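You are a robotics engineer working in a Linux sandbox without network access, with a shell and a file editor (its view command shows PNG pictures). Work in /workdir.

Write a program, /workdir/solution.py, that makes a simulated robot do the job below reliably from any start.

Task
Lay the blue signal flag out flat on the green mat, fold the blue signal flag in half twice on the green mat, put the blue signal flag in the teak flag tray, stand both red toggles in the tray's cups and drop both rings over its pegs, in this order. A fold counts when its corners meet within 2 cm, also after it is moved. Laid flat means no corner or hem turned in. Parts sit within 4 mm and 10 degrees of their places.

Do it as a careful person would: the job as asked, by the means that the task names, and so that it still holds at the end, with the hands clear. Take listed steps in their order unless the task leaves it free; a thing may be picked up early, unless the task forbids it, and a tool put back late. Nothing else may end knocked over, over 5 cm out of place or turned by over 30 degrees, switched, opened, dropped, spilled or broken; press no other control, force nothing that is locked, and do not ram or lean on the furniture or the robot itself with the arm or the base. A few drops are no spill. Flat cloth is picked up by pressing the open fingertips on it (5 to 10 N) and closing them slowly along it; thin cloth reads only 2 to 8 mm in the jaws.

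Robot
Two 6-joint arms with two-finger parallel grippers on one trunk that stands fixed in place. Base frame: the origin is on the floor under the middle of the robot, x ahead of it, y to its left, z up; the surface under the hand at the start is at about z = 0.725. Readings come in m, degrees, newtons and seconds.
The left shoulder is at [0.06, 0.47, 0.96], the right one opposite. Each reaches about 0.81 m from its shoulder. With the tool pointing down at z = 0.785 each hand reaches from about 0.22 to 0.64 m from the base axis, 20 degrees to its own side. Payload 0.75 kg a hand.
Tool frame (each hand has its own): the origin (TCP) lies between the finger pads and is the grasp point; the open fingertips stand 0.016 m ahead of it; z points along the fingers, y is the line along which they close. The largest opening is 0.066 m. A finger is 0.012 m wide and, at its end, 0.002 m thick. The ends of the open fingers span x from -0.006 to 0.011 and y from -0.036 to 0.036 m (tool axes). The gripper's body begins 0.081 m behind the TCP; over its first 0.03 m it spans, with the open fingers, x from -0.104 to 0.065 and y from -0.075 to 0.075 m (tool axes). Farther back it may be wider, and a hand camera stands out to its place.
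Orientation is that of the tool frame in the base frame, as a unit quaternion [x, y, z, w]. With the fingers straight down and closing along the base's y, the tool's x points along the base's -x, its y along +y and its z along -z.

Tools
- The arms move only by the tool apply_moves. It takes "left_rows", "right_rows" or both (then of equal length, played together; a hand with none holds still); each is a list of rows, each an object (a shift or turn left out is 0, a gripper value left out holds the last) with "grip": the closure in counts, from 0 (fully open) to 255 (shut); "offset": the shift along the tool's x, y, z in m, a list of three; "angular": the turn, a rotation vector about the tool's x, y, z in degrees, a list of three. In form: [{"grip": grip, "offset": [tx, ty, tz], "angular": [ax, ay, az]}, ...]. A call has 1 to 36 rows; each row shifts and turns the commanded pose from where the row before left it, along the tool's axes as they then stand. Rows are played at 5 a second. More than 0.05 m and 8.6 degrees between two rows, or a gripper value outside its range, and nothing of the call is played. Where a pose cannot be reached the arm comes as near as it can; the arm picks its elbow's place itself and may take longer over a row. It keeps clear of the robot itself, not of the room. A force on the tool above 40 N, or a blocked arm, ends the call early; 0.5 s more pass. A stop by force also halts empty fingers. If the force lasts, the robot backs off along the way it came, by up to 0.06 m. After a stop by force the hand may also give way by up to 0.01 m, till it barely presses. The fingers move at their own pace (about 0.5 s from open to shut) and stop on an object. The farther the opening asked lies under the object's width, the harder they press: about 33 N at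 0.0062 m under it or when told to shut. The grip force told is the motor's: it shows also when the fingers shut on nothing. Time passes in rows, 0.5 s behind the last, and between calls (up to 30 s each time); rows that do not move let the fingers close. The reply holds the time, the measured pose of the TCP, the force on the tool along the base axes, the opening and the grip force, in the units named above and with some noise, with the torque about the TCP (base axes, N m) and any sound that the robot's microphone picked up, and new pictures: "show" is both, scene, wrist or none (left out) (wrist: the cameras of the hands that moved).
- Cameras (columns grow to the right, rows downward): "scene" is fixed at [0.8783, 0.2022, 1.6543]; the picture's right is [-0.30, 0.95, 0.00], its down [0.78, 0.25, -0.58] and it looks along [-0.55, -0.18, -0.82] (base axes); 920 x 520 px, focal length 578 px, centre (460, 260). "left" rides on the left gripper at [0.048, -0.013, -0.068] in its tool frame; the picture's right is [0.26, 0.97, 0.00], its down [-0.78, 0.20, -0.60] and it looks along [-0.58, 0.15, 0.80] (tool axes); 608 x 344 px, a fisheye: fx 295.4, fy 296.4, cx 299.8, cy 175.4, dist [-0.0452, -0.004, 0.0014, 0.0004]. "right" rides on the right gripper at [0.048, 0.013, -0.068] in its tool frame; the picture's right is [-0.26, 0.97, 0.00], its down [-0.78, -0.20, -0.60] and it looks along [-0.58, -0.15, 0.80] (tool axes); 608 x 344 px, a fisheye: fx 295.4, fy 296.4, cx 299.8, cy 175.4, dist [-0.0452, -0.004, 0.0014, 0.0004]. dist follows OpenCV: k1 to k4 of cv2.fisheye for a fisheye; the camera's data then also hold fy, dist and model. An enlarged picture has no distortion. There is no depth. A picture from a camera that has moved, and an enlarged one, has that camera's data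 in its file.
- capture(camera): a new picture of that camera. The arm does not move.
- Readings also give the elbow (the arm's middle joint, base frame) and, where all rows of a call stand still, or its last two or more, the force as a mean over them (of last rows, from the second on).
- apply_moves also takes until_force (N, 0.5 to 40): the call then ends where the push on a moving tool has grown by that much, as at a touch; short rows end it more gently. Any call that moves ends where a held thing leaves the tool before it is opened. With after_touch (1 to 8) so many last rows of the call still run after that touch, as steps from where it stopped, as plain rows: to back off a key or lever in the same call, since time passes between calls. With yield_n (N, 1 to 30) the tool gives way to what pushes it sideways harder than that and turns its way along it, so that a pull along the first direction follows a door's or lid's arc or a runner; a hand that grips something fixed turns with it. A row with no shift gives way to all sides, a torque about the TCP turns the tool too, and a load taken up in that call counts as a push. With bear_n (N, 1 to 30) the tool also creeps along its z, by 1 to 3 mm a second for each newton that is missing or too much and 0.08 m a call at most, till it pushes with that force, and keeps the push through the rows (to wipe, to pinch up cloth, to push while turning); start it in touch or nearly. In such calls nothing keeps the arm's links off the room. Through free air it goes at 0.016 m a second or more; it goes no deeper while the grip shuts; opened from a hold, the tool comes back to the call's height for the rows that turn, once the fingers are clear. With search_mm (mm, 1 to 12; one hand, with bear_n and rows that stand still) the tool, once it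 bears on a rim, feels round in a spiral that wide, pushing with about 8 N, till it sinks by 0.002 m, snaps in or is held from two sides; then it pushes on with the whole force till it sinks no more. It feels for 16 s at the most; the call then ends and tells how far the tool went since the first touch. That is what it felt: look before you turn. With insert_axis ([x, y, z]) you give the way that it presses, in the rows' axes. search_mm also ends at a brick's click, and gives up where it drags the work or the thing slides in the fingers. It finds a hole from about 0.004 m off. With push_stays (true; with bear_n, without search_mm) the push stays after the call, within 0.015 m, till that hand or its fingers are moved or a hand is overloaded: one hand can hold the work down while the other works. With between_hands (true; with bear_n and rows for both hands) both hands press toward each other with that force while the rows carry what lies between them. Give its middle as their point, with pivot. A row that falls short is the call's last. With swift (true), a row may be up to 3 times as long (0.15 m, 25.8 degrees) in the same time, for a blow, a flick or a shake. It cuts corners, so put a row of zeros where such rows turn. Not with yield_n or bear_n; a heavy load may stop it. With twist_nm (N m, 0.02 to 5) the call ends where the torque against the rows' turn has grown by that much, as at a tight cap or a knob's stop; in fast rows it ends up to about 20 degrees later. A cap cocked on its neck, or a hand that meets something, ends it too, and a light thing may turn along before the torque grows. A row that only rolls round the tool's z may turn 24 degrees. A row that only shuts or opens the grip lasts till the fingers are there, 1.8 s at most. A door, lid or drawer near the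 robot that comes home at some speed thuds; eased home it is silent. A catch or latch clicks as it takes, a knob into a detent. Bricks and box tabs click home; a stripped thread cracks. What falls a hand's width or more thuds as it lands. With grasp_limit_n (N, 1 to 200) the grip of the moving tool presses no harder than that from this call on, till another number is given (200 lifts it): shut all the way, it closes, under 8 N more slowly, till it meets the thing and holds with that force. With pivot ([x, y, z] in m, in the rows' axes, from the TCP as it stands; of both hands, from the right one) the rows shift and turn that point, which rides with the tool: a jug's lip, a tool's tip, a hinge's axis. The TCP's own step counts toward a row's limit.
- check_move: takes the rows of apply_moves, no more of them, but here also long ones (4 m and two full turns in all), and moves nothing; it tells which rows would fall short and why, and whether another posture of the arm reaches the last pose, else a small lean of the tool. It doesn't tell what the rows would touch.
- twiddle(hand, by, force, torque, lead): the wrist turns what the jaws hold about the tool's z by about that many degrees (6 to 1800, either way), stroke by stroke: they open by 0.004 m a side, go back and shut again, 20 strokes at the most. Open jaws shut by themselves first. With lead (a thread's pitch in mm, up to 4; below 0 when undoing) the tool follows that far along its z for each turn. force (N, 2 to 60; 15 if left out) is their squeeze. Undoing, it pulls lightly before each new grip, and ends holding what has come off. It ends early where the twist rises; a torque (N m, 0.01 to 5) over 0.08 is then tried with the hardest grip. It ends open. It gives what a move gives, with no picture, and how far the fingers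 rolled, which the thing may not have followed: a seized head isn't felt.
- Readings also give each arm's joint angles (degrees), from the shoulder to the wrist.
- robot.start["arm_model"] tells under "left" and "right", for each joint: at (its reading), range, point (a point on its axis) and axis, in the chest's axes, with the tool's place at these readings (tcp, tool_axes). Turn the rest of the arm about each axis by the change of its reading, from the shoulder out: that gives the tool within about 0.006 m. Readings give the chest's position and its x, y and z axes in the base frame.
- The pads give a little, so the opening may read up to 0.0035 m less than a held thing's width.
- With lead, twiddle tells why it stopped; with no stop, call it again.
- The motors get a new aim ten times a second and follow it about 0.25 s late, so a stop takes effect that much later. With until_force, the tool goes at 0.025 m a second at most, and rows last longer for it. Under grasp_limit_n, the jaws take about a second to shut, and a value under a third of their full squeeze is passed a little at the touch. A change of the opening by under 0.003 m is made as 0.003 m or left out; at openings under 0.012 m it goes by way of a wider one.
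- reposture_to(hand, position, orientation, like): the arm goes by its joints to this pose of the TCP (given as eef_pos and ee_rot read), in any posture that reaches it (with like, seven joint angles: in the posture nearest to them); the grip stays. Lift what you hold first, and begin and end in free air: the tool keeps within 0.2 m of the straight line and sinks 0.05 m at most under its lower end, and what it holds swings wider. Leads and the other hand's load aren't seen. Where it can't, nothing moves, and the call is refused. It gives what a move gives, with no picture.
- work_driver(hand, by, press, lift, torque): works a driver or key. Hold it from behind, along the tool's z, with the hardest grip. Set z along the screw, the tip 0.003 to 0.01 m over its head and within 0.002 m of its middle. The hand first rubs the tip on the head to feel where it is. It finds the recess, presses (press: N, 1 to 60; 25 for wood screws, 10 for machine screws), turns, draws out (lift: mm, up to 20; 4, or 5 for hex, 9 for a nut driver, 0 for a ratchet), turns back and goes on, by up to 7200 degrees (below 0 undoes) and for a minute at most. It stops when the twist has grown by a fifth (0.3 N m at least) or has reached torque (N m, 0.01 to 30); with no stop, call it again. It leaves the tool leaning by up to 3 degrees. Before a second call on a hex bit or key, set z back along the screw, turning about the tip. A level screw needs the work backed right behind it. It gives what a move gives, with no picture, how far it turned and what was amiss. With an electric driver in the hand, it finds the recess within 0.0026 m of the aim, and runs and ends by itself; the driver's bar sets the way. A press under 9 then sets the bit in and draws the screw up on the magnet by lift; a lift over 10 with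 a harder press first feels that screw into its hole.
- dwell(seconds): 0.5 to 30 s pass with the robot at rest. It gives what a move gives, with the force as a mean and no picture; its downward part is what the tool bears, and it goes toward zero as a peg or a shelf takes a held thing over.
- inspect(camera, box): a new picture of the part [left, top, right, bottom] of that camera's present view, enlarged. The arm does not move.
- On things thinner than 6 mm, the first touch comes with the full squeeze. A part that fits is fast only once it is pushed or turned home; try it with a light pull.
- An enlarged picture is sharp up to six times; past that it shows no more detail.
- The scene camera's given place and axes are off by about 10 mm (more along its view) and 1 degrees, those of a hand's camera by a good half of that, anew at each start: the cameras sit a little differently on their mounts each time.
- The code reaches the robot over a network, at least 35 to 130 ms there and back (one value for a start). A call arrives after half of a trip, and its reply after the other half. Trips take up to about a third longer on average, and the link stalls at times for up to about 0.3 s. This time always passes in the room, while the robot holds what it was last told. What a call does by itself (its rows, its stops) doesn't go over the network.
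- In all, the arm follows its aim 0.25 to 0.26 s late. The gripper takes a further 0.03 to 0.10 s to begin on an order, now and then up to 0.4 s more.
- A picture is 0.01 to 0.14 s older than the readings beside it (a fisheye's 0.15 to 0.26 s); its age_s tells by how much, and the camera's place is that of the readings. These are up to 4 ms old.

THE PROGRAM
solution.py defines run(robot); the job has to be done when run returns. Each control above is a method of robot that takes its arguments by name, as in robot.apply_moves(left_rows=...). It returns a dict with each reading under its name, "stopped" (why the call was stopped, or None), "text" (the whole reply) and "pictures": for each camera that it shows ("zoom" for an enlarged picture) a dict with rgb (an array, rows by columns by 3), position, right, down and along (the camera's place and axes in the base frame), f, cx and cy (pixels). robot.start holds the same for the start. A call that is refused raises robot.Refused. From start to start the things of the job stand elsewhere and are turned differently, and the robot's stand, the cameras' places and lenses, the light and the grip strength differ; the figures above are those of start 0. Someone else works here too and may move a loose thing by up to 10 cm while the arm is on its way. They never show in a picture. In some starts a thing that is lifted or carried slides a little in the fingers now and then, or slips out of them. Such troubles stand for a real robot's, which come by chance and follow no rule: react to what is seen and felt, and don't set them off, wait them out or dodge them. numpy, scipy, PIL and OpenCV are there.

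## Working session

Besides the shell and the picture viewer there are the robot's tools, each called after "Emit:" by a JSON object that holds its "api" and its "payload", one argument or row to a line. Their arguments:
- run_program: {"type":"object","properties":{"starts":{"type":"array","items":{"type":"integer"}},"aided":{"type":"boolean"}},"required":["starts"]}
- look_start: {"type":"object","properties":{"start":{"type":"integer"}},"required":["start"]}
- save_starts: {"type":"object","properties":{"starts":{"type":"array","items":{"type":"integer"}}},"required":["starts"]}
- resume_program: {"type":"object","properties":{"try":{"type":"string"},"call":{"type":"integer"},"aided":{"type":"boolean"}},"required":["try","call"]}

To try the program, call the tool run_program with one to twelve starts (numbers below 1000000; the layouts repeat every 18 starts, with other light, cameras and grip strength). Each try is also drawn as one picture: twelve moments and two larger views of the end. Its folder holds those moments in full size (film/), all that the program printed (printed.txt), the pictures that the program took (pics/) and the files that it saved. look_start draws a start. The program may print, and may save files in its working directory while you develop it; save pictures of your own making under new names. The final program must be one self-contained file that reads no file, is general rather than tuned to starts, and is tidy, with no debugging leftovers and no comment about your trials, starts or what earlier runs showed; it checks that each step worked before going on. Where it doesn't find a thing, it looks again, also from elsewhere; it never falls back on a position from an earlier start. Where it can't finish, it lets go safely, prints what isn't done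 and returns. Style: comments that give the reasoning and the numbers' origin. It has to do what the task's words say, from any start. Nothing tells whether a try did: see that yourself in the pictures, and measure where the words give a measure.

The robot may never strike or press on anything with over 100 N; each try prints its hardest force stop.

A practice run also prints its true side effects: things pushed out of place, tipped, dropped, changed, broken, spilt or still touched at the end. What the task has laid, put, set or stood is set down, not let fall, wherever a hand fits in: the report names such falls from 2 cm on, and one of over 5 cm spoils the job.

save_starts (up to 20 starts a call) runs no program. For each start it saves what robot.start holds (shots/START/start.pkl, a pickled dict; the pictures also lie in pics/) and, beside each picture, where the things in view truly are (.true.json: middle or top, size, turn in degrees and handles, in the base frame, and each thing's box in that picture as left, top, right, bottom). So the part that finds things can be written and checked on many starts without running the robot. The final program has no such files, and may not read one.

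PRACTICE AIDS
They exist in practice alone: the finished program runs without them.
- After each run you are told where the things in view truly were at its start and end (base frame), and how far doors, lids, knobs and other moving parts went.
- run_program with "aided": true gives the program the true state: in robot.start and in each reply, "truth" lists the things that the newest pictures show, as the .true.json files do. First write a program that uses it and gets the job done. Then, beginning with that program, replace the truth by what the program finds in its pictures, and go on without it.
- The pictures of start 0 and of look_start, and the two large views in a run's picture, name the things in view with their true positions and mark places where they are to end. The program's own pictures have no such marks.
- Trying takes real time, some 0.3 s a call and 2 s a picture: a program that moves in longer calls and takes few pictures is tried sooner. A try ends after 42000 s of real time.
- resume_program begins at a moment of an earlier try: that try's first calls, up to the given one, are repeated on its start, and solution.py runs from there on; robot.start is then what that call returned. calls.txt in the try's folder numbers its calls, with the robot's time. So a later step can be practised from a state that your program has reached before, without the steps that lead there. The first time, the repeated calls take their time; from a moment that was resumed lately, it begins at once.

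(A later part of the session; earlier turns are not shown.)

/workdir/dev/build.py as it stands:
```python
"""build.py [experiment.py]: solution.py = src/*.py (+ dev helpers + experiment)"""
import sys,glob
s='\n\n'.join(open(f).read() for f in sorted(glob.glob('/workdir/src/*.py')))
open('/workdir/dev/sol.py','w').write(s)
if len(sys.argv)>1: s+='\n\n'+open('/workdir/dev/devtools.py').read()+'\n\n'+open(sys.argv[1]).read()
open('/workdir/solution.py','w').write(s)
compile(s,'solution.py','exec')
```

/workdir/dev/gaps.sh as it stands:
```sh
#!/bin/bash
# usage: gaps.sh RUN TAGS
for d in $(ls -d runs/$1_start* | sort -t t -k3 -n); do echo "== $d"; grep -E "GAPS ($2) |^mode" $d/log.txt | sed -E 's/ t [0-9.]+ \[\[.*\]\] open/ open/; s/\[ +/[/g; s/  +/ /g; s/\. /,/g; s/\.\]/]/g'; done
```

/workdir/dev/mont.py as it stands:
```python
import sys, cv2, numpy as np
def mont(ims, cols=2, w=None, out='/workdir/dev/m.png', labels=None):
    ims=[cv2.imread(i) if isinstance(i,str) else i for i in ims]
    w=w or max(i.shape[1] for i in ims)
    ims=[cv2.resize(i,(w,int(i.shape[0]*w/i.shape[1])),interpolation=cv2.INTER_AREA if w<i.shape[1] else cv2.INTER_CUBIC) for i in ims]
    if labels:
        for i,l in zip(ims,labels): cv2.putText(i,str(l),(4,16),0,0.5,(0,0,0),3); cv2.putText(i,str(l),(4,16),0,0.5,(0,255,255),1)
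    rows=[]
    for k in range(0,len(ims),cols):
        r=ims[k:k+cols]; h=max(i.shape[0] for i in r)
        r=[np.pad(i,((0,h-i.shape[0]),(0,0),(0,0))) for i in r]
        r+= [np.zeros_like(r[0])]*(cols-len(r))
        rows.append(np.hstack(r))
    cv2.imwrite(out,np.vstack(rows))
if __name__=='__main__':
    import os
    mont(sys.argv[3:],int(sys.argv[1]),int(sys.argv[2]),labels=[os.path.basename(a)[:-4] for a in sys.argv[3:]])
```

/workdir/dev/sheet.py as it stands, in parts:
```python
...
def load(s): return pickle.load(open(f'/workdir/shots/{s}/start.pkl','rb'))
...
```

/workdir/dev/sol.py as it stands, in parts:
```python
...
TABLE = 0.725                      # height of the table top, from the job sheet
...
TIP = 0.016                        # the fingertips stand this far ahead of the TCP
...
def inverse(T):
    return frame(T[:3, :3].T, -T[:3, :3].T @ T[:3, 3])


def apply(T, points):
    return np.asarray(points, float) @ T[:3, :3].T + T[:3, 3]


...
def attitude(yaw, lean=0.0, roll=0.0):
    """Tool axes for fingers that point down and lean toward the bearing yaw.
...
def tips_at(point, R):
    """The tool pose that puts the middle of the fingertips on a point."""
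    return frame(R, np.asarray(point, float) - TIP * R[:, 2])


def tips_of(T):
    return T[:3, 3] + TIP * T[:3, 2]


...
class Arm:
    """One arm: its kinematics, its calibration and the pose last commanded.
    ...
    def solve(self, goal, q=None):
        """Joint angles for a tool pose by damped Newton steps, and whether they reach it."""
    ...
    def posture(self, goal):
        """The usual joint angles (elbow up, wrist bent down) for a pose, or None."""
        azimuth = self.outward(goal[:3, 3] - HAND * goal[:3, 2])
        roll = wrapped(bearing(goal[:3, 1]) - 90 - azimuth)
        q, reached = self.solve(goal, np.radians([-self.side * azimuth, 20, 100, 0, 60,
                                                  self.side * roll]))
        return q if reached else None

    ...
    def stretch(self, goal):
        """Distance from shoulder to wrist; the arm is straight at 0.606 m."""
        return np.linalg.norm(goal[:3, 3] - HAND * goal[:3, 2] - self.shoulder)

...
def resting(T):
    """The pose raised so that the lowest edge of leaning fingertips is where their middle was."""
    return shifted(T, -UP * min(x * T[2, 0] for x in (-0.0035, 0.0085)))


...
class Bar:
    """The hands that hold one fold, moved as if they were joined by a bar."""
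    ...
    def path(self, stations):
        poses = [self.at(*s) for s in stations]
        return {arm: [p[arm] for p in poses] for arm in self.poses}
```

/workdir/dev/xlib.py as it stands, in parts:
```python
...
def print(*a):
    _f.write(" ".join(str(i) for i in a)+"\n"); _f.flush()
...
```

View /workdir/dev/m.png

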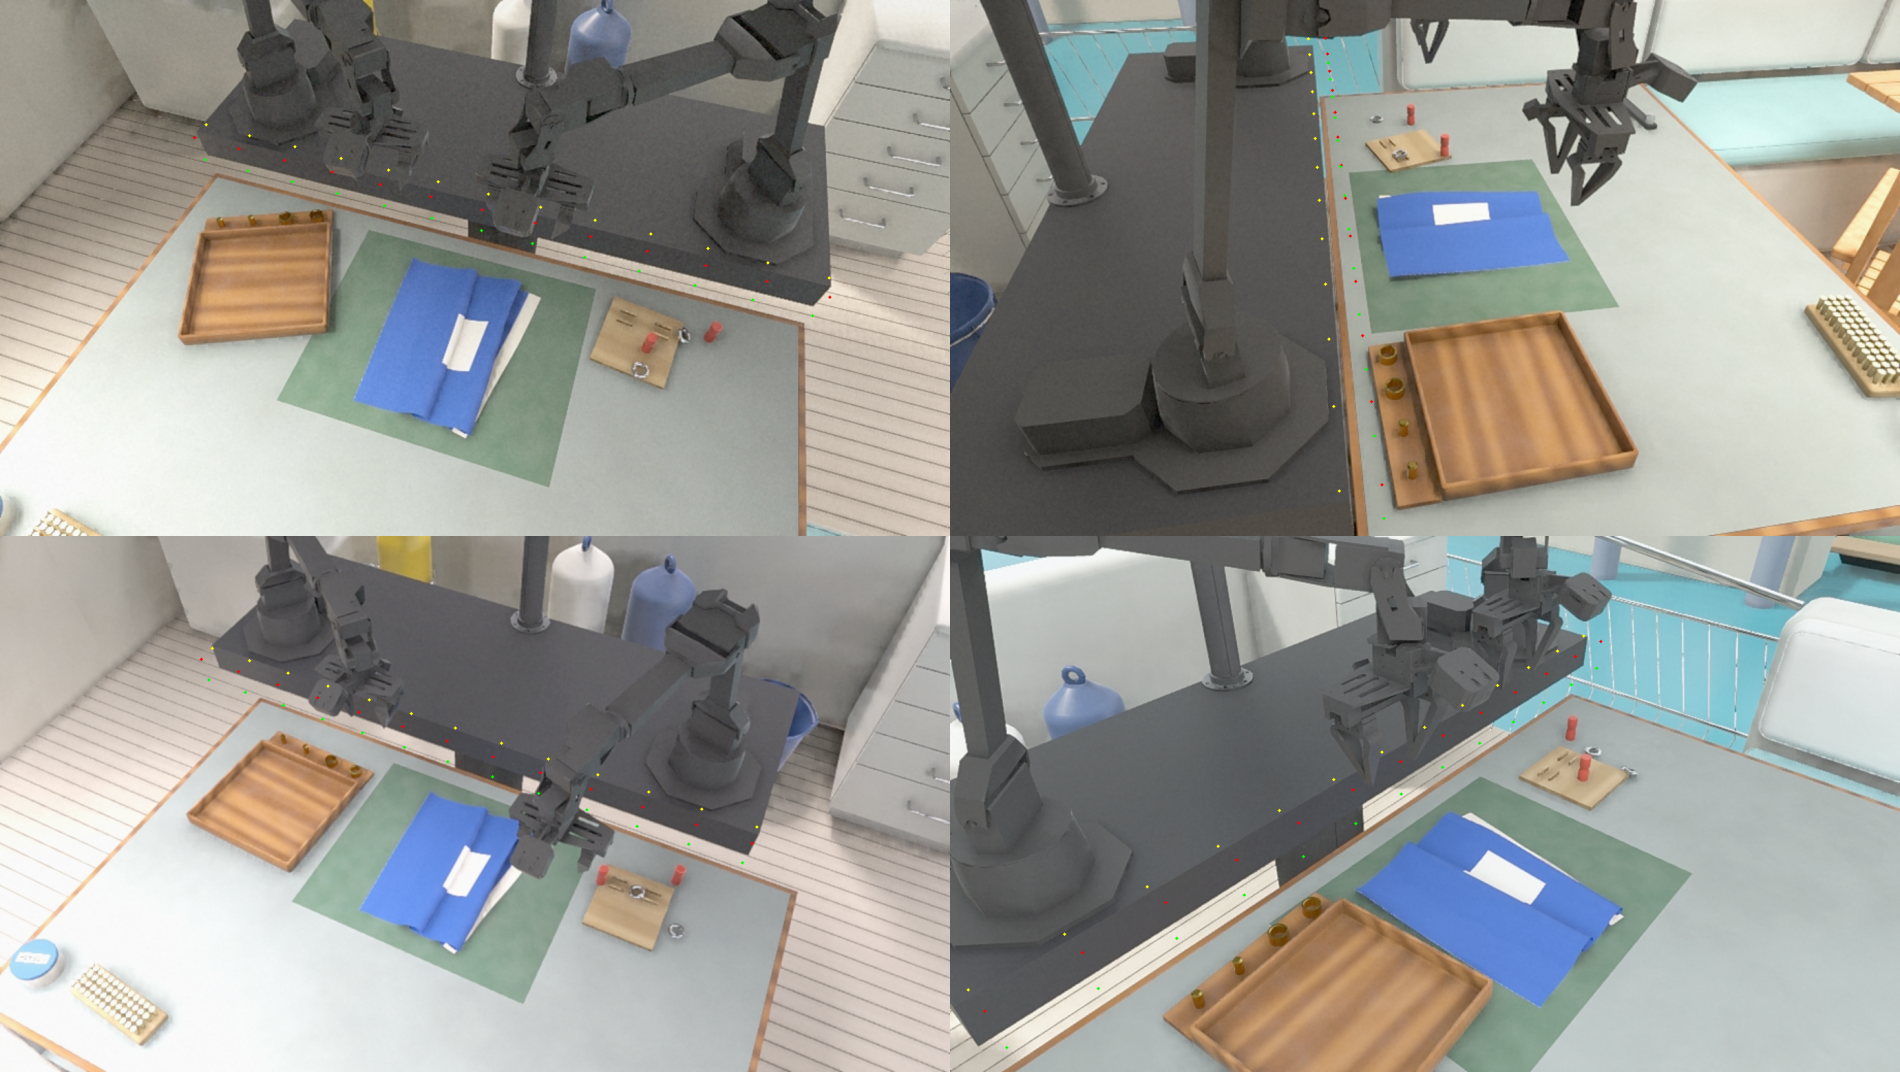

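```bash
cd /workdir; sed -n '20,73p' dev/x3.py | cut -c1-260; dev/gaps.sh 009 "shut2|swung|laid2" | grep -v mode; ls runs/006_start0
```

```text
    off=mat.place[:2]-thing(robot.start,'green mat')[0]['top'][:2]; log('V',V,'mat',mat.place,off)
    C=corners(rig,off); my=mat.place[1]
    eL=unit(C[3]-C[0]); eR=unit(C[2]-C[1])
    pL=C[0]+0.12*eL+0.012*np.cross(eL,UP); pR=C[1]+0.14*eR-0.02*np.cross(eR,UP)
    G={L:tips_at(pL,attitude(bearing(eL)-90,20)),R:tips_at(pR,attitude(bearing(eR)+90,20))}
    rig.move({a:shifted(T,UP*0.08) for a,T in G.items()},0.22)
    press(rig,G,JAW,force=[7,5,9][V%3])
    W=0.38
    dL=np.array([0,my+W/2-0.012-pL[1],0]); dR=np.array([0,my-W/2+0.02-pR[1],0])
    slide(rig,{L:(dL,-np.radians(bearing(eL))),R:(dR,-np.radians(bearing(eR)))},10,bear_n=[7,5,9][V%3]); logarm(rig,'drag'); logflag(rig)
    for i in range(2):
        slide(rig,{L:(np.array([0,0.006,0]),0),R:(np.array([0,-0.006,0]),0)},2,bear_n=[7,5,9][V%3]); logarm(rig,'drag'); logflag(rig)
    G={a:shifted(a.pose,UP*0.06) for a in rig.arms}; rig.move(G); logarm(rig,'up',G); logflag(rig,'FLAT'); snap(rig,'flat')
    # fold 1
    ang,w,endlean,h=[(0,.03,0,.12),(45,.03,0,.12),(90,.03,0,.12),(0,.02,0,.12),(45,.02,0,.12),(90,.02,0,.12),(0,.045,0,.12),(45,.045,0,.12),(0,.03,35,.12),(45,.03,35,.12),(90,.03,35,.12),(45,.03,35,.08)][V%12]
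    C=corners(rig,off); G={};U={};tg={}
    for a,c,n in ((L,C[3],C[0]),(R,C[2],C[1])):
        u=np.array([-np.sin(np.radians(ang)),-a.side*np.cos(np.radians(ang)),0]); U[a]=u
        outer=c+np.array([-0.011,-a.side*0.011,0]); inner=outer+w*u
        G[a]=tips_at(outer+u*w/2,attitude(-a.side*ang,15))
        tg[a]=n+(inner-c)*[-1,1,0]
    rig.move({a:shifted(T,UP*0.06) for a,T in G.items()},0.22)
    press(rig,G,w); keep(rig.look(L),'Lpress')
    slide(rig,{a:(U[a]*w/2,0) for a in G},5,w=0,bear_n=7); logarm(rig,'shut'); logflag(rig); 
    P={}
    for a in G:
        p0=tips_of(a.pose);R0=a.pose[:3,:3];R1=turn([0,-np.radians(endlean),0])@attitude(-a.side*ang,0); P[a]=[]
        for s in np.linspace(0,1,11)[1:]:
            p=p0+(tg[a]-p0)*(1-np.cos(np.pi*s))/2+UP*(h*np.sin(np.pi*s)+0.014*s)
            P[a].append(tips_at(p,between(frame(R0,p),frame(R1,p),s)[:3,:3]))
    rig.move({a:P[a][:2] for a in G},0.1); logarm(rig,'lift',{a:P[a][1] for a in G}); logflag(rig)
    rig.move({a:P[a][2:5] for a in G},0.1); logflag(rig); snap(rig,'apex')
    rig.move({a:P[a][5:] for a in G},0.1); logarm(rig,'laid',{a:P[a][-1] for a in G}); logflag(rig); keep(rig.look(L),'Llaid')
    rig.hold(list(G),3,jaws={a:0.03 for a in G}); logflag(rig)
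    rig.move({a:shifted(a.pose,UP*0.1+[0,a.side*0.03,0]) for a in G}); logflag(rig,'FOLD1'); snap(rig,'fold1')
    # fold 2
    ang,w,along=[(0,.03,.5),(90,.03,.5),(0,.045,.5),(90,.045,.5),(0,.066,.5),(90,.066,.5),(0,.03,.15),(90,.03,.15),(0,.045,.15),(90,.045,.2),(45,.045,.15),(90,.066,.3)][(V*5)%12]
    log('fold2',ang,w,along)
    rig.move({R:frame(attitude(0),[0.3,-0.4,0.95])},0.22)
    C=corners(rig,off); x0=max(C[0][0],C[3][0]); yl=min(C[0][1],C[3][1]); yr=(C[1][1]+C[2][1])/2
    u=np.array([np.sin(np.radians(ang)),-np.cos(np.radians(ang)),0])
    mid=np.array([x0+along*0.145,yl-0.013,TABLE])+np.array([0,u[1]*w/2,0])
    G={L:tips_at(mid,attitude(-ang if ang!=45 else 45,10))}
    rig.move({a:shifted(T,UP*0.07) for a,T in G.items()},0.22)
    press(rig,G,w,force=8); keep(rig.look(L),'Lpress2')
    slide(rig,{L:(np.array([0,u[1]*w/2,0]),0)},6,w=0,bear_n=8); logarm(rig,'shut',G); logflag(rig)
    p0=tips_of(L.pose);R0=L.pose[:3,:3]; t=np.array([p0[0],yr+(yl-p0[1]),TABLE]); R1=turn([-np.radians(25),0,0])@attitude(-ang if ang!=45 else 45,0); P=[]
    for s in np.linspace(0,1,11)[1:]:
        p=p0+(t-p0)*(1-np.cos(np.pi*s))/2+UP*(0.14*np.sin(np.pi*s)+0.025*s)
        P.append(tips_at(p,between(frame(R0,p),frame(R1,p),s)[:3,:3]))
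    rig.move({L:P[:4]},0.1); logflag(rig); snap(rig,'apex2')
    rig.move({L:P[4:]},0.1); logarm(rig,'laid',{L:P[-1]}); logflag(rig)
    rig.hold([L],3,jaws={L:0.03})
    rig.move({L:[shifted(L.pose,UP*0.08),shifted(L.pose,[0,0.2,0.2])]},0.2); logflag(rig,'FOLD2'); snap(rig,'fold2',(0.36,-0.05),0.2)
== runs/009_start0
 GAPS shut2 open 0.37 top 0.745 | 03 [-12,7,7] 12 [7,3,0] 01 [-8,-294,-5] max 301.0
 GAPS swung open 0.08 top 0.926 | 03 [-17,1,4] 12 [20,6,6] 01 [18,3,1] max 56.0
 GAPS laid2 open 0.2 top 0.763 | 03 [-30,-5,0] 12 [-2,13,0] 01 [4,3,0] max 38.0
== runs/009_start18
 GAPS shut2 open 0.38 top 0.755 | 03 [-3,5,10] 12 [14,8,0] 01 [-7,-272,-1] max 277.0
 GAPS swung open 0.34 top 0.794 | 03 [-3,5,9] 12 [15,16,0] 01 [0,-228,-1] max 233.0
 GAPS laid2 open 0.25 top 0.778 | 03 [-15,4,10] 12 [-48,122,-2] 01 [13,-33,2] max 131.0
== runs/009_start36
 GAPS shut2 open 0.38 top 0.752 | 03 [47,-22,13] 12 [17,12,-3] 01 [19,-269,3] max 270.0
 GAPS swung open 0.1 top 0.924 | 03 [-42,52,15] 12 [33,12,16] 01 [8,16,-2] max 86.0
 GAPS laid2 open 0.21 top 0.76 | 03 [-29,46,-24] 12 [-2,20,3] 01 [17,21,-1] max 59.0
== runs/009_start54
 GAPS shut2 open 0.35 top 0.77 | 03 [-9,9,12] 12 [36,-6,0] 01 [-40,-266,0] max 281.0
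 GAPS swung open 0.09 top 0.934 | 03 [-28,5,2] 12 [24,30,-1] 01 [5,-32,-12] max 59.0
 GAPS laid2 open 0.21 top 0.769 | 03 [-30,-4,0] 12 [33,29,-7] 01 [-13,-31,7] max 50.0
== runs/009_start72
 GAPS shut2 open 0.44 top 0.75 | 03 [0,-17,25] 12 [9,2,0] 01 [3,-359,0] max 359.0
 GAPS swung open 0.44 top 0.749 | 03 [1,-16,24] 12 [8,1,0] 01 [4,-361,0] max 361.0
 GAPS laid2 open 0.44 top 0.749 | 03 [1,-16,24] 12 [8,1,0] 01 [4,-361,0] max 361.0
== runs/009_start90
 GAPS shut2 open 0.38 top 0.747 | 03 [10,-2,9] 12 [21,2,-1] 01 [11,-305,-1] max 305.0
 GAPS swung open 0.08 top 0.924 | 03 [-5,14,5] 12 [15,27,6] 01 [22,7,11] max 53.0
 GAPS laid2 open 0.2 top 0.763 | 03 [-34,13,1] 12 [0,28,-1] 01 [22,14,1] max 63.0
== runs/009_start108
 GAPS shut2 open 0.41 top 0.742 | 03 [22,12,9] 12 [9,11,0] 01 [42,-363,0] max 376.0
 GAPS swung open 0.41 top 0.742 | 03 [22,12,9] 12 [9,11,0] 01 [42,-363,0] max 376.0
 GAPS laid2 open 0.41 top 0.742 | 03 [22,12,9] 12 [9,11,0] 01 [42,-363,0] max 376.0
== runs/009_start126
 GAPS shut2 open 0.43 top 0.743 | 03 [-9,-3,17] 12 [-1,3,1] 01 [-4,-357,-1] max 357.0
 GAPS swung open 0.43 top 0.741 | 03 [-9,-3,15] 12 [-1,3,1] 01 [4,-360,-1] max 360.0
 GAPS laid2 open 0.43 top 0.74 | 03 [-12,0,14] 12 [-2,3,1] 01 [5,-360,-1] max 361.0
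== runs/009_start144
 GAPS shut2 open 0.41 top 0.748 | 03 [0,9,12] 12 [29,22,6] 01 [13,-298,-2] max 308.0
 GAPS swung open 0.4 top 0.747 | 03 [0,8,14] 12 [28,20,1] 01 [8,-292,0] max 300.0
 GAPS laid2 open 0.21 top 0.771 | 03 [16,11,10] 12 [-4,-84,-8] 01 [-1,42,-7] max 84.0
== runs/009_start162
 GAPS shut2 open 0.4 top 0.744 | 03 [18,-4,7] 12 [22,-1,4] 01 [-14,-307,1] max 308.0
 GAPS swung open 0.08 top 0.928 | 03 [20,-15,10] 12 [-14,-31,6] 01 [-12,16,-17] max 52.0
 GAPS laid2 open 0.2 top 0.767 | 03 [5,-15,1] 12 [-81,-61,-9] 01 [-2,35,3] max 102.0
== runs/009_start180
 GAPS shut2 open 0.39 top 0.755 | 03 [1,10,12] 12 [24,6,-1] 01 [-12,-296,0] max 307.0
 GAPS swung open 0.37 top 0.756 | 03 [3,8,13] 12 [24,5,-1] 01 [-29,-291,0] max 301.0
 GAPS laid2 open 0.19 top 0.776 | 03 [17,8,10] 12 [-70,-45,-3] 01 [9,42,3] max 83.0
== runs/009_start198
 GAPS shut2 open 0.41 top 0.742 | 03 [5,4,11] 12 [38,-12,0] 01 [-33,-281,-2] max 297.0
 GAPS swung open 0.08 top 0.926 | 03 [37,1,3] 12 [-6,-47,-11] 01 [-4,40,-10] max 58.0
 GAPS laid2 open 0.2 top 0.768 | 03 [10,-6,6] 12 [-43,-44,-8] 01 [-2,44,3] max 62.0
cal.pkl
calls.txt
film
film.png
log.txt
pics
printed.txt
s01_flat.jpg
s02_Lpress.jpg
s03_apex.jpg
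s04_Llaid.jpg
s05_fold1.jpg
s06_Lpress2.jpg
s07_apex2.jpg
s08_fold2.jpg
solution.py
```

```bash
cd /workdir; python3 dev/mont.py 4 480 runs/009_start{0,36,54,90,144,162,180,198}/s04*.jpg runs/009_start{0,36,54,72,126,144,162,198}/s*trayr.jpg
```

```text
(no output)
```

View /workdir/dev/m.png

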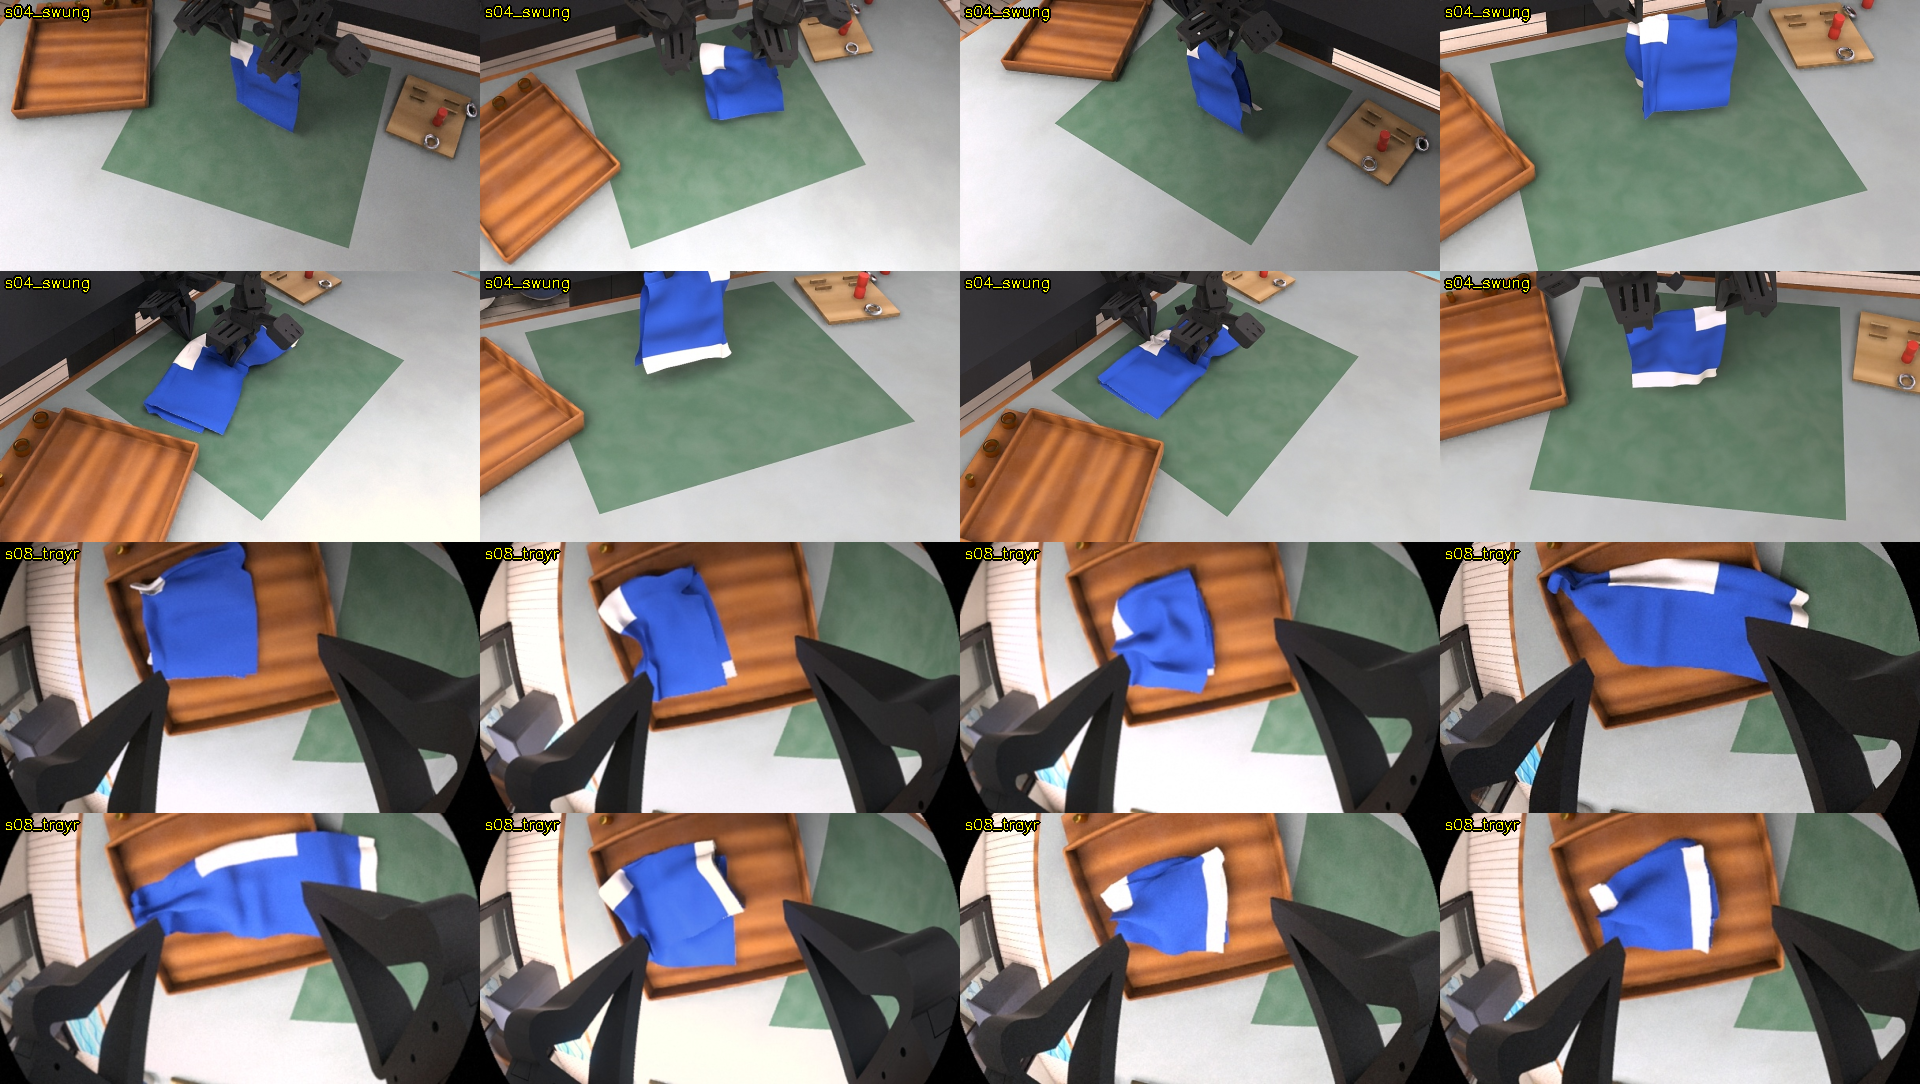

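```bash
cd /workdir; cat > src/25_clear.py <<'E'
# ---------------------------------------------------------------- reach and clearance

PLATFORM = np.array([0.18, 0.835])     # front and top of the robot's own platform, as pictured
# The hand as boxes (low corner, high corner) in tool axes, measured in pictures:
# rail, body and wrist, stalk, the box on it, and the camera.
HAND_BOXES = np.array([
    [[-0.028, -0.076, -0.100], [0.028, 0.076, -0.074]],
    [[-0.030, -0.028, -0.225], [0.030, 0.028, -0.074]],
    [[-0.070, -0.020, -0.140], [-0.030, 0.020, -0.100]],
    [[-0.110, -0.026, -0.138], [-0.064, 0.026, -0.094]],
    [[0.028, -0.026, -0.094], [0.063, 0.026, -0.066]]])


def finger_points(opening):
    """Points along the edges of both fingers, which widen and thicken from tip to root."""
    return np.array([[0.0025 + sx * (0.006 + 0.022 * s), sy * (opening / 2 + t * (0.002 + 0.025 * s)),
                      TIP - 0.075 * s]
                     for s in np.linspace(0, 1, 9) for sx in (-1, 1) for sy in (-1, 1) for t in (0, 1)])


BODY_POINTS = np.array([low + share * (high - low) for low, high in HAND_BOXES
                        for share in itertools.product(np.linspace(0, 1, 4), repeat=3)])


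def platform_gap(T):
    p = apply(T, BODY_POINTS)
    return np.maximum(p[:, 0] - PLATFORM[0], p[:, 2] - PLATFORM[1]).min()


def hand_gap(A, B):
    """The least distance between the bodies of two hands."""
    def one_way(T):
        p = apply(T, BODY_POINTS)[:, None]
        out = np.maximum(HAND_BOXES[:, 0] - p, p - HAND_BOXES[:, 1])
        return np.linalg.norm(np.maximum(out, 0), axis=-1).min()
    return min(one_way(inverse(A) @ B), one_way(inverse(B) @ A))
E
cat > dev/plan2.py <<'E'
import sys,pickle; sys.path.insert(0,'/workdir/dev'); import sol; from sol import *
st=pickle.load(open('/workdir/shots/0/start.pkl','rb')); L,R=Arm('left',st),Arm('right',st)
def show(P):
    q={a:a.posture(p[0]) for a,p in P.items()}
    for k in range(len(P[L])):
        s=''
        for a in (L,R):
            T=P[a][k]; q[a],ok=a.solve(T,q[a]); s+=f"{a.name[0]} {tips_of(T).round(3)} {a.stretch(T):.3f}{'' if ok else '!!'} {np.degrees(q[a][3:]).round()} plat {platform_gap(T)*1000:.0f} | "
        print(s,'gap',round(hand_gap(P[L][k],P[R][k])*1000))
np.set_printoptions(suppress=True)
if __name__=='__main__':
  for ln in (20,28):
    G={L:resting(tips_at([0.405,0.0,TABLE],attitude(0,0))),R:resting(tips_at([0.30,0.0,TABLE],attitude(0,ln)))}
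    bar=Bar(G,np.array([0,1.,0]))
    show(bar.path([(bar.middle,0),((0.34,0.03),0.18),((0.43,0.0),0.18,45,0,10),((0.48,-0.03),0.18,50,20,10),((0.50,-0.02),0.18,65,30,0),((0.42,0.02),0.13,80,25,0),((0.31,0.02),0.015,80,10,0),((0.29,0.02),0.015,80,0,0),((0.29,0.05),0.015,60,10,0)])); print()
E
python3 dev/build.py; python3 dev/plan2.py
```

```text
l [0.405 0.    0.725] 0.583 [ 0. 72. 54.] plat 162 | r [0.3   0.    0.728] 0.499 [-26.  48.  87.] plat 23 |  gap 9
l [0.392 0.03  0.905] 0.574 [ 0. 88. 53.] plat 152 | r [0.288 0.03  0.908] 0.544 [-20.  75.  77.] plat 128 |  gap 9
l [0.467 0.037 0.905] 0.617!! [-10.  97.  94.] plat 200 | r [ 0.393 -0.037  0.908] 0.460 [-8. 37. 14.] plat 124 |  gap 7
l [0.514 0.01  0.905] 0.597 [-14.  76. 103.] plat 220 | r [ 0.445 -0.07   0.908] 0.464 [-31.  39.  18.] plat 135 |  gap 7
l [0.522 0.028 0.905] 0.555 [-14.  52. 118.] plat 218 | r [ 0.476 -0.067  0.908] 0.495 [-33.  45.   0.] plat 164 |  gap 9
l [0.429 0.072 0.855] 0.482 [-24.  47. 148.] plat 128 | r [ 0.41  -0.031  0.858] 0.464 [-25.  33. -10.] plat 109 |  gap 9
l [0.319 0.072 0.74 ] 0.450 [-12.  41. 149.] plat 41 | r [ 0.3   -0.032  0.743] 0.419 [ -9.  19. -11.] plat 18 |  gap 9
l [0.299 0.072 0.74 ] 0.465 [  0.  49. 139.] plat 39 | r [ 0.281 -0.032  0.743] 0.421 [ 17.  24. -34.] plat 15 |  gap 9
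l [0.316 0.095 0.74 ] 0.420 [ -8.  34. 124.] plat 40 | r [0.263 0.005 0.743] 0.450 [-27.  30.  33.] plat -23 |  gap 9

l [0.405 0.    0.725] 0.583 [ 0. 72. 54.] plat 162 | r [0.3   0.    0.729] 0.492 [-38.  47.  99.] plat 13 |  gap 30
l [0.392 0.03  0.905] 0.574 [ 0. 88. 53.] plat 152 | r [0.288 0.03  0.909] 0.534 [-29.  72.  84.] plat 117 |  gap 30
l [0.467 0.037 0.905] 0.617!! [-10.  97.  94.] plat 200 | r [ 0.393 -0.037  0.909] 0.431 [-15.  24.  21.] plat 116 |  gap 27
l [0.514 0.01  0.905] 0.597 [-14.  76. 103.] plat 220 | r [ 0.445 -0.069  0.909] 0.436 [-41.  27.  28.] plat 131 |  gap 27
l [0.522 0.028 0.905] 0.555 [-14.  52. 118.] plat 218 | r [ 0.476 -0.067  0.908] 0.468 [-35.  33.   3.] plat 162 |  gap 30
l [0.429 0.072 0.855] 0.482 [-24.  47. 148.] plat 128 | r [ 0.409 -0.031  0.859] 0.440 [-22.  21. -13.] plat 108 |  gap 30
l [0.319 0.072 0.74 ] 0.450 [-12.  41. 149.] plat 41 | r [ 0.3   -0.032  0.744] 0.394 [  3.   6. -25.] plat 17 |  gap 30
l [0.299 0.072 0.74 ] 0.465 [  0.  49. 139.] plat 39 | r [ 0.281 -0.032  0.744] 0.396 [ 44.  14. -62.] plat 12 |  gap 30
l [0.316 0.095 0.74 ] 0.420 [ -8.  34. 124.] plat 40 | r [0.263 0.005 0.744] 0.423 [-47.  20.  53.] plat -28 |  gap 30
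```

```bash
cd /workdir; ls; ls src dev runs | head -120; wc -l src/*.py dev/*.py
```

```text
dev
pics
runs
shots
solution.py
src
start0
dev:
__pycache__
beam.py
build.py
cal1.pkl
cal1.py
cal2.py
cal3.py
cal4.py
cal5.py
carve.py
col.py
devtools.py
fake.py
gaps.sh
hull.npy
last.sh
layouts.png
layouts.py
m.png
mont.py
plan2.py
replay.py
sheet.py
sheet0.png
sheet1.png
sheet2.png
sol.py
stiff.py
stiff2.py
vis.py
x1.py
x2.py
x3.py
x4.py
x5.py
x6.py
xlib.py

runs:
002_start0
003_start0
003_start11
003_start3
003_start9
004_start0
004_start10
004_start12
004_start14
004_start5
004_start7
005_start0
006_start0
006_start108
006_start126
006_start144
006_start162
006_start18
006_start180
006_start198
006_start36
006_start54
006_start72
006_start90
007_start0
007_start108
007_start126
007_start144
007_start162
007_start18
007_start180
007_start198
007_start36
007_start54
007_start72
007_start90
008_start0
008_start108
008_start18
009_start0
009_start108
009_start126
009_start144
009_start162
009_start18
009_start180
009_start198
009_start36
009_start54
009_start72
009_start90

src:
00_head.py
10_geom.py
20_arm.py
25_clear.py
30_calib.py
40_touch.py
    18 src/00_head.py
   215 src/10_geom.py
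   238 src/20_arm.py
    36 src/25_clear.py
   183 src/30_calib.py
    74 src/40_touch.py
    16 dev/beam.py
     7 dev/build.py
    14 dev/cal1.py
    36 dev/cal2.py
    15 dev/cal3.py
    20 dev/cal4.py
    19 dev/cal5.py
    29 dev/carve.py
    10 dev/col.py
    32 dev/devtools.py
    30 dev/fake.py
    21 dev/layouts.py
    17 dev/mont.py
    15 dev/plan2.py
     9 dev/replay.py
    13 dev/sheet.py
   774 dev/sol.py
    23 dev/stiff.py
    21 dev/stiff2.py
    65 dev/vis.py
    11 dev/x1.py
    24 dev/x2.py
    73 dev/x3.py
    73 dev/x4.py
    29 dev/x5.py
   114 dev/x6.py
    65 dev/xlib.py
  2339 total
```

```bash
cd /workdir; cat src/00_head.py src/10_geom.py
```

```text
"""Spread and fold the signal flag, stow it in the tray, then stow toggles and rings."""
import itertools

import cv2
import numpy as np
from scipy import ndimage
from scipy.optimize import least_squares
from scipy.spatial.transform import Rotation

TABLE = 0.725                      # height of the table top, from the job sheet
MAT = np.array([0.38, 0.46])       # the green mat, measured: depth and width
TIP = 0.016                        # the fingertips stand this far ahead of the TCP
JAW = 0.066                        # largest opening
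UP = np.array([0.0, 0.0, 1.0])


class Trouble(Exception):
    """A step did not work and the program has no further way to try it."""
# ---------------------------------------------------------------- geometry

def unit(v):
    v = np.asarray(v, float)
    return v / (np.linalg.norm(v, axis=-1, keepdims=True) + 1e-12)


def turn(rotvec):
    return cv2.Rodrigues(np.asarray(rotvec, float))[0]


def rotvec(R):
    return Rotation.from_matrix(R).as_rotvec()


def frame(R, p):
    T = np.eye(4)
    T[:3, :3], T[:3, 3] = R, p
    return T


def inverse(T):
    return frame(T[:3, :3].T, -T[:3, :3].T @ T[:3, 3])


def apply(T, points):
    return np.asarray(points, float) @ T[:3, :3].T + T[:3, 3]


def nudge(six):
    """A small rigid motion: rotation vector, then shift."""
    return frame(turn(six[:3]), six[3:])


def shifted(T, shift):
    return frame(T[:3, :3], T[:3, 3] + shift)


def between(A, B, s):
    """The pose a share s of the way from A to B."""
    R = A[:3, :3] @ turn(s * rotvec(A[:3, :3].T @ B[:3, :3]))
    return frame(R, (1 - s) * A[:3, 3] + s * B[:3, 3])


def heading(degrees):
    a = np.radians(degrees)
    return np.array([np.cos(a), np.sin(a), 0.0])


def bearing(v):
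    return np.degrees(np.arctan2(v[1], v[0]))


def wrapped(degrees, period=360.0):
    return (degrees + period / 2) % period - period / 2


def at(xy, z):
    return np.array([xy[0], xy[1], z], float)


def attitude(yaw, lean=0.0, roll=0.0):
    """Tool axes for fingers that point down and lean toward the bearing yaw.

    The jaws close square to that bearing, and the hand camera looks along it.
    """
    fingers_down = np.diag([-1.0, 1.0, -1.0])
    return Rotation.from_euler("ZYX", [yaw, -lean, roll], degrees=True).as_matrix() @ fingers_down


def tips_at(point, R):
    """The tool pose that puts the middle of the fingertips on a point."""
    return frame(R, np.asarray(point, float) - TIP * R[:, 2])


def tips_of(T):
    return T[:3, 3] + TIP * T[:3, 2]


# ---------------------------------------------------------------- pictures

class View:
    """A picture with its lens and the camera's calibrated pose."""

    def __init__(self, picture, owner, joints=None):
        self.rgb = (np.asarray(picture["rgb"]) * owner.balance).astype(np.float32)
        self.focal = np.array([picture["f"], picture.get("fy", picture["f"])])
        self.centre = np.array([picture["cx"], picture["cy"]]) - 0.5
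        self.dist = picture["dist"] if picture.get("model") == "fisheye" else None
        u, _, v = np.linalg.svd(np.array([picture[k] for k in ("right", "down", "along")]).T)
        self.told = frame(u @ v, picture["position"])
        self.owner, self.joints = owner, joints
        self.place()

    def place(self):
        self.pose = self.owner.camera_pose(self.told, self.joints)
        self.eye = self.pose[:3, 3]

    def _bend(self, angle):
        return 1 + sum(k * angle ** (2 * i + 2) for i, k in enumerate(self.dist))

    def own_rays(self, pixels):
        xy = (np.asarray(pixels, float) - self.centre) / self.focal
        if self.dist is None:
            return unit(np.concatenate([xy, np.ones_like(xy[..., :1])], -1))
        angle = bent = np.linalg.norm(xy, axis=-1, keepdims=True)
        for _ in range(8):
            angle = bent / self._bend(angle)
        return np.concatenate([unit(xy) * np.sin(angle), np.cos(angle)], -1)

    def rays(self, pixels):
        return self.own_rays(pixels) @ self.pose[:3, :3].T

    def on_level(self, pixels, z):
        d = self.rays(pixels)
        return self.eye + d * (z - self.eye[2]) / np.minimum(d[..., 2:], -1e-3)

    def pixels(self, points):
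        c = apply(inverse(self.pose), points)
        if self.dist is None:
            return c[..., :2] / np.maximum(c[..., 2:], 1e-3) * self.focal + self.centre
        angle = np.arctan2(np.linalg.norm(c[..., :2], axis=-1, keepdims=True), c[..., 2:])
        return unit(c[..., :2]) * angle * self._bend(angle) * self.focal + self.centre

    def shows(self, points, margin=0):
        p = self.pixels(points)
        size = np.array(self.rgb.shape[1::-1])
        return np.all((p >= margin) & (p <= size - 1 - margin), axis=-1)


class Plan:
    """A picture redrawn as seen from straight above, on the level z."""

    def __init__(self, view, middle, half, z, step=0.001):
        self.step, self.z = step, z
        self.origin = np.asarray(middle[:2], float) - half
        n = np.round(2 * np.broadcast_to(half, 2) / step).astype(int) + 1
        grid = np.stack(np.meshgrid(np.arange(n[0]), np.arange(n[1])), -1)
        self.points = self.world(grid)
        p = view.pixels(self.points).astype(np.float32)
        self.rgb = cv2.remap(view.rgb, p[..., 0], p[..., 1], cv2.INTER_LINEAR)

    def world(self, cells):
        xy = np.asarray(cells, float) * self.step + self.origin
        return np.concatenate([xy, np.full_like(xy[..., :1], self.z)], -1)

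    def cells(self, points):
        return (np.asarray(points, float)[..., :2] - self.origin) / self.step


def sample(image, pixels):
    """Bilinear values of an image at pixel positions."""
    where = [pixels[..., 1], pixels[..., 0]]
    if image.ndim == 2:
        return ndimage.map_coordinates(image, where, order=1, mode="nearest")
    return np.stack([sample(image[..., k], pixels) for k in range(image.shape[2])], -1)


def smooth(rgb, sigma=1.0):
    return cv2.GaussianBlur(rgb.astype(np.float32), (0, 0), sigma)


def edges(grey, least):
    """Sub-pixel edge points of a smooth image, with normals toward the brighter side."""
    gx, gy = cv2.Sobel(grey, cv2.CV_32F, 1, 0) / 8, cv2.Sobel(grey, cv2.CV_32F, 0, 1) / 8
    slope = np.hypot(gx, gy)
    v, u = np.nonzero(slope > least)
    p, n, here = np.c_[u, v].astype(float), unit(np.c_[gx[v, u], gy[v, u]]), slope[v, u]
    a, b = sample(slope, p - n), sample(slope, p + n)
    crest = (here >= a) & (here > b)
    p += n * (0.5 * (a - b) / np.minimum(a + b - 2 * here, -1e-6))[:, None]
    return p[crest], n[crest]


def blobs(mask, least=1):
    """The connected parts of a mask with at least so many pixels, largest first."""
    _, labels, stats, _ = cv2.connectedComponentsWithStats(mask.astype(np.uint8))
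    area = stats[:, cv2.CC_STAT_AREA]
    return [labels == i for i in np.argsort(-area) if i > 0 and area[i] >= least]


def disc(radius):
    return cv2.getStructuringElement(cv2.MORPH_ELLIPSE, (2 * radius + 1, 2 * radius + 1))


def opened(mask, radius):
    return cv2.morphologyEx(mask.astype(np.uint8), cv2.MORPH_OPEN, disc(radius)) > 0


def closed(mask, radius):
    return cv2.morphologyEx(mask.astype(np.uint8), cv2.MORPH_CLOSE, disc(radius)) > 0


def grown(mask, radius):
    return cv2.dilate(mask.astype(np.uint8), disc(radius)) > 0


def channels(rgb):
    return np.moveaxis(np.asarray(rgb, np.float32) + 1, -1, 0)


# Colours are told by ratios of the channels, which hold under any brightness.
def is_green(rgb):
    r, g, b = channels(rgb)
    return (g > 1.15 * r) & (g > 1.08 * b) & (g > 30)


def is_blue(rgb):
    r, g, b = channels(rgb)
    return (b > 1.9 * r) & (b > 1.5 * g) & (b > 40)


def is_red(rgb):
    r, g, b = channels(rgb)
    return (r > 2.0 * g) & (r > 1.8 * b) & (g < 1.45 * b + 6) & (r > 50)
```

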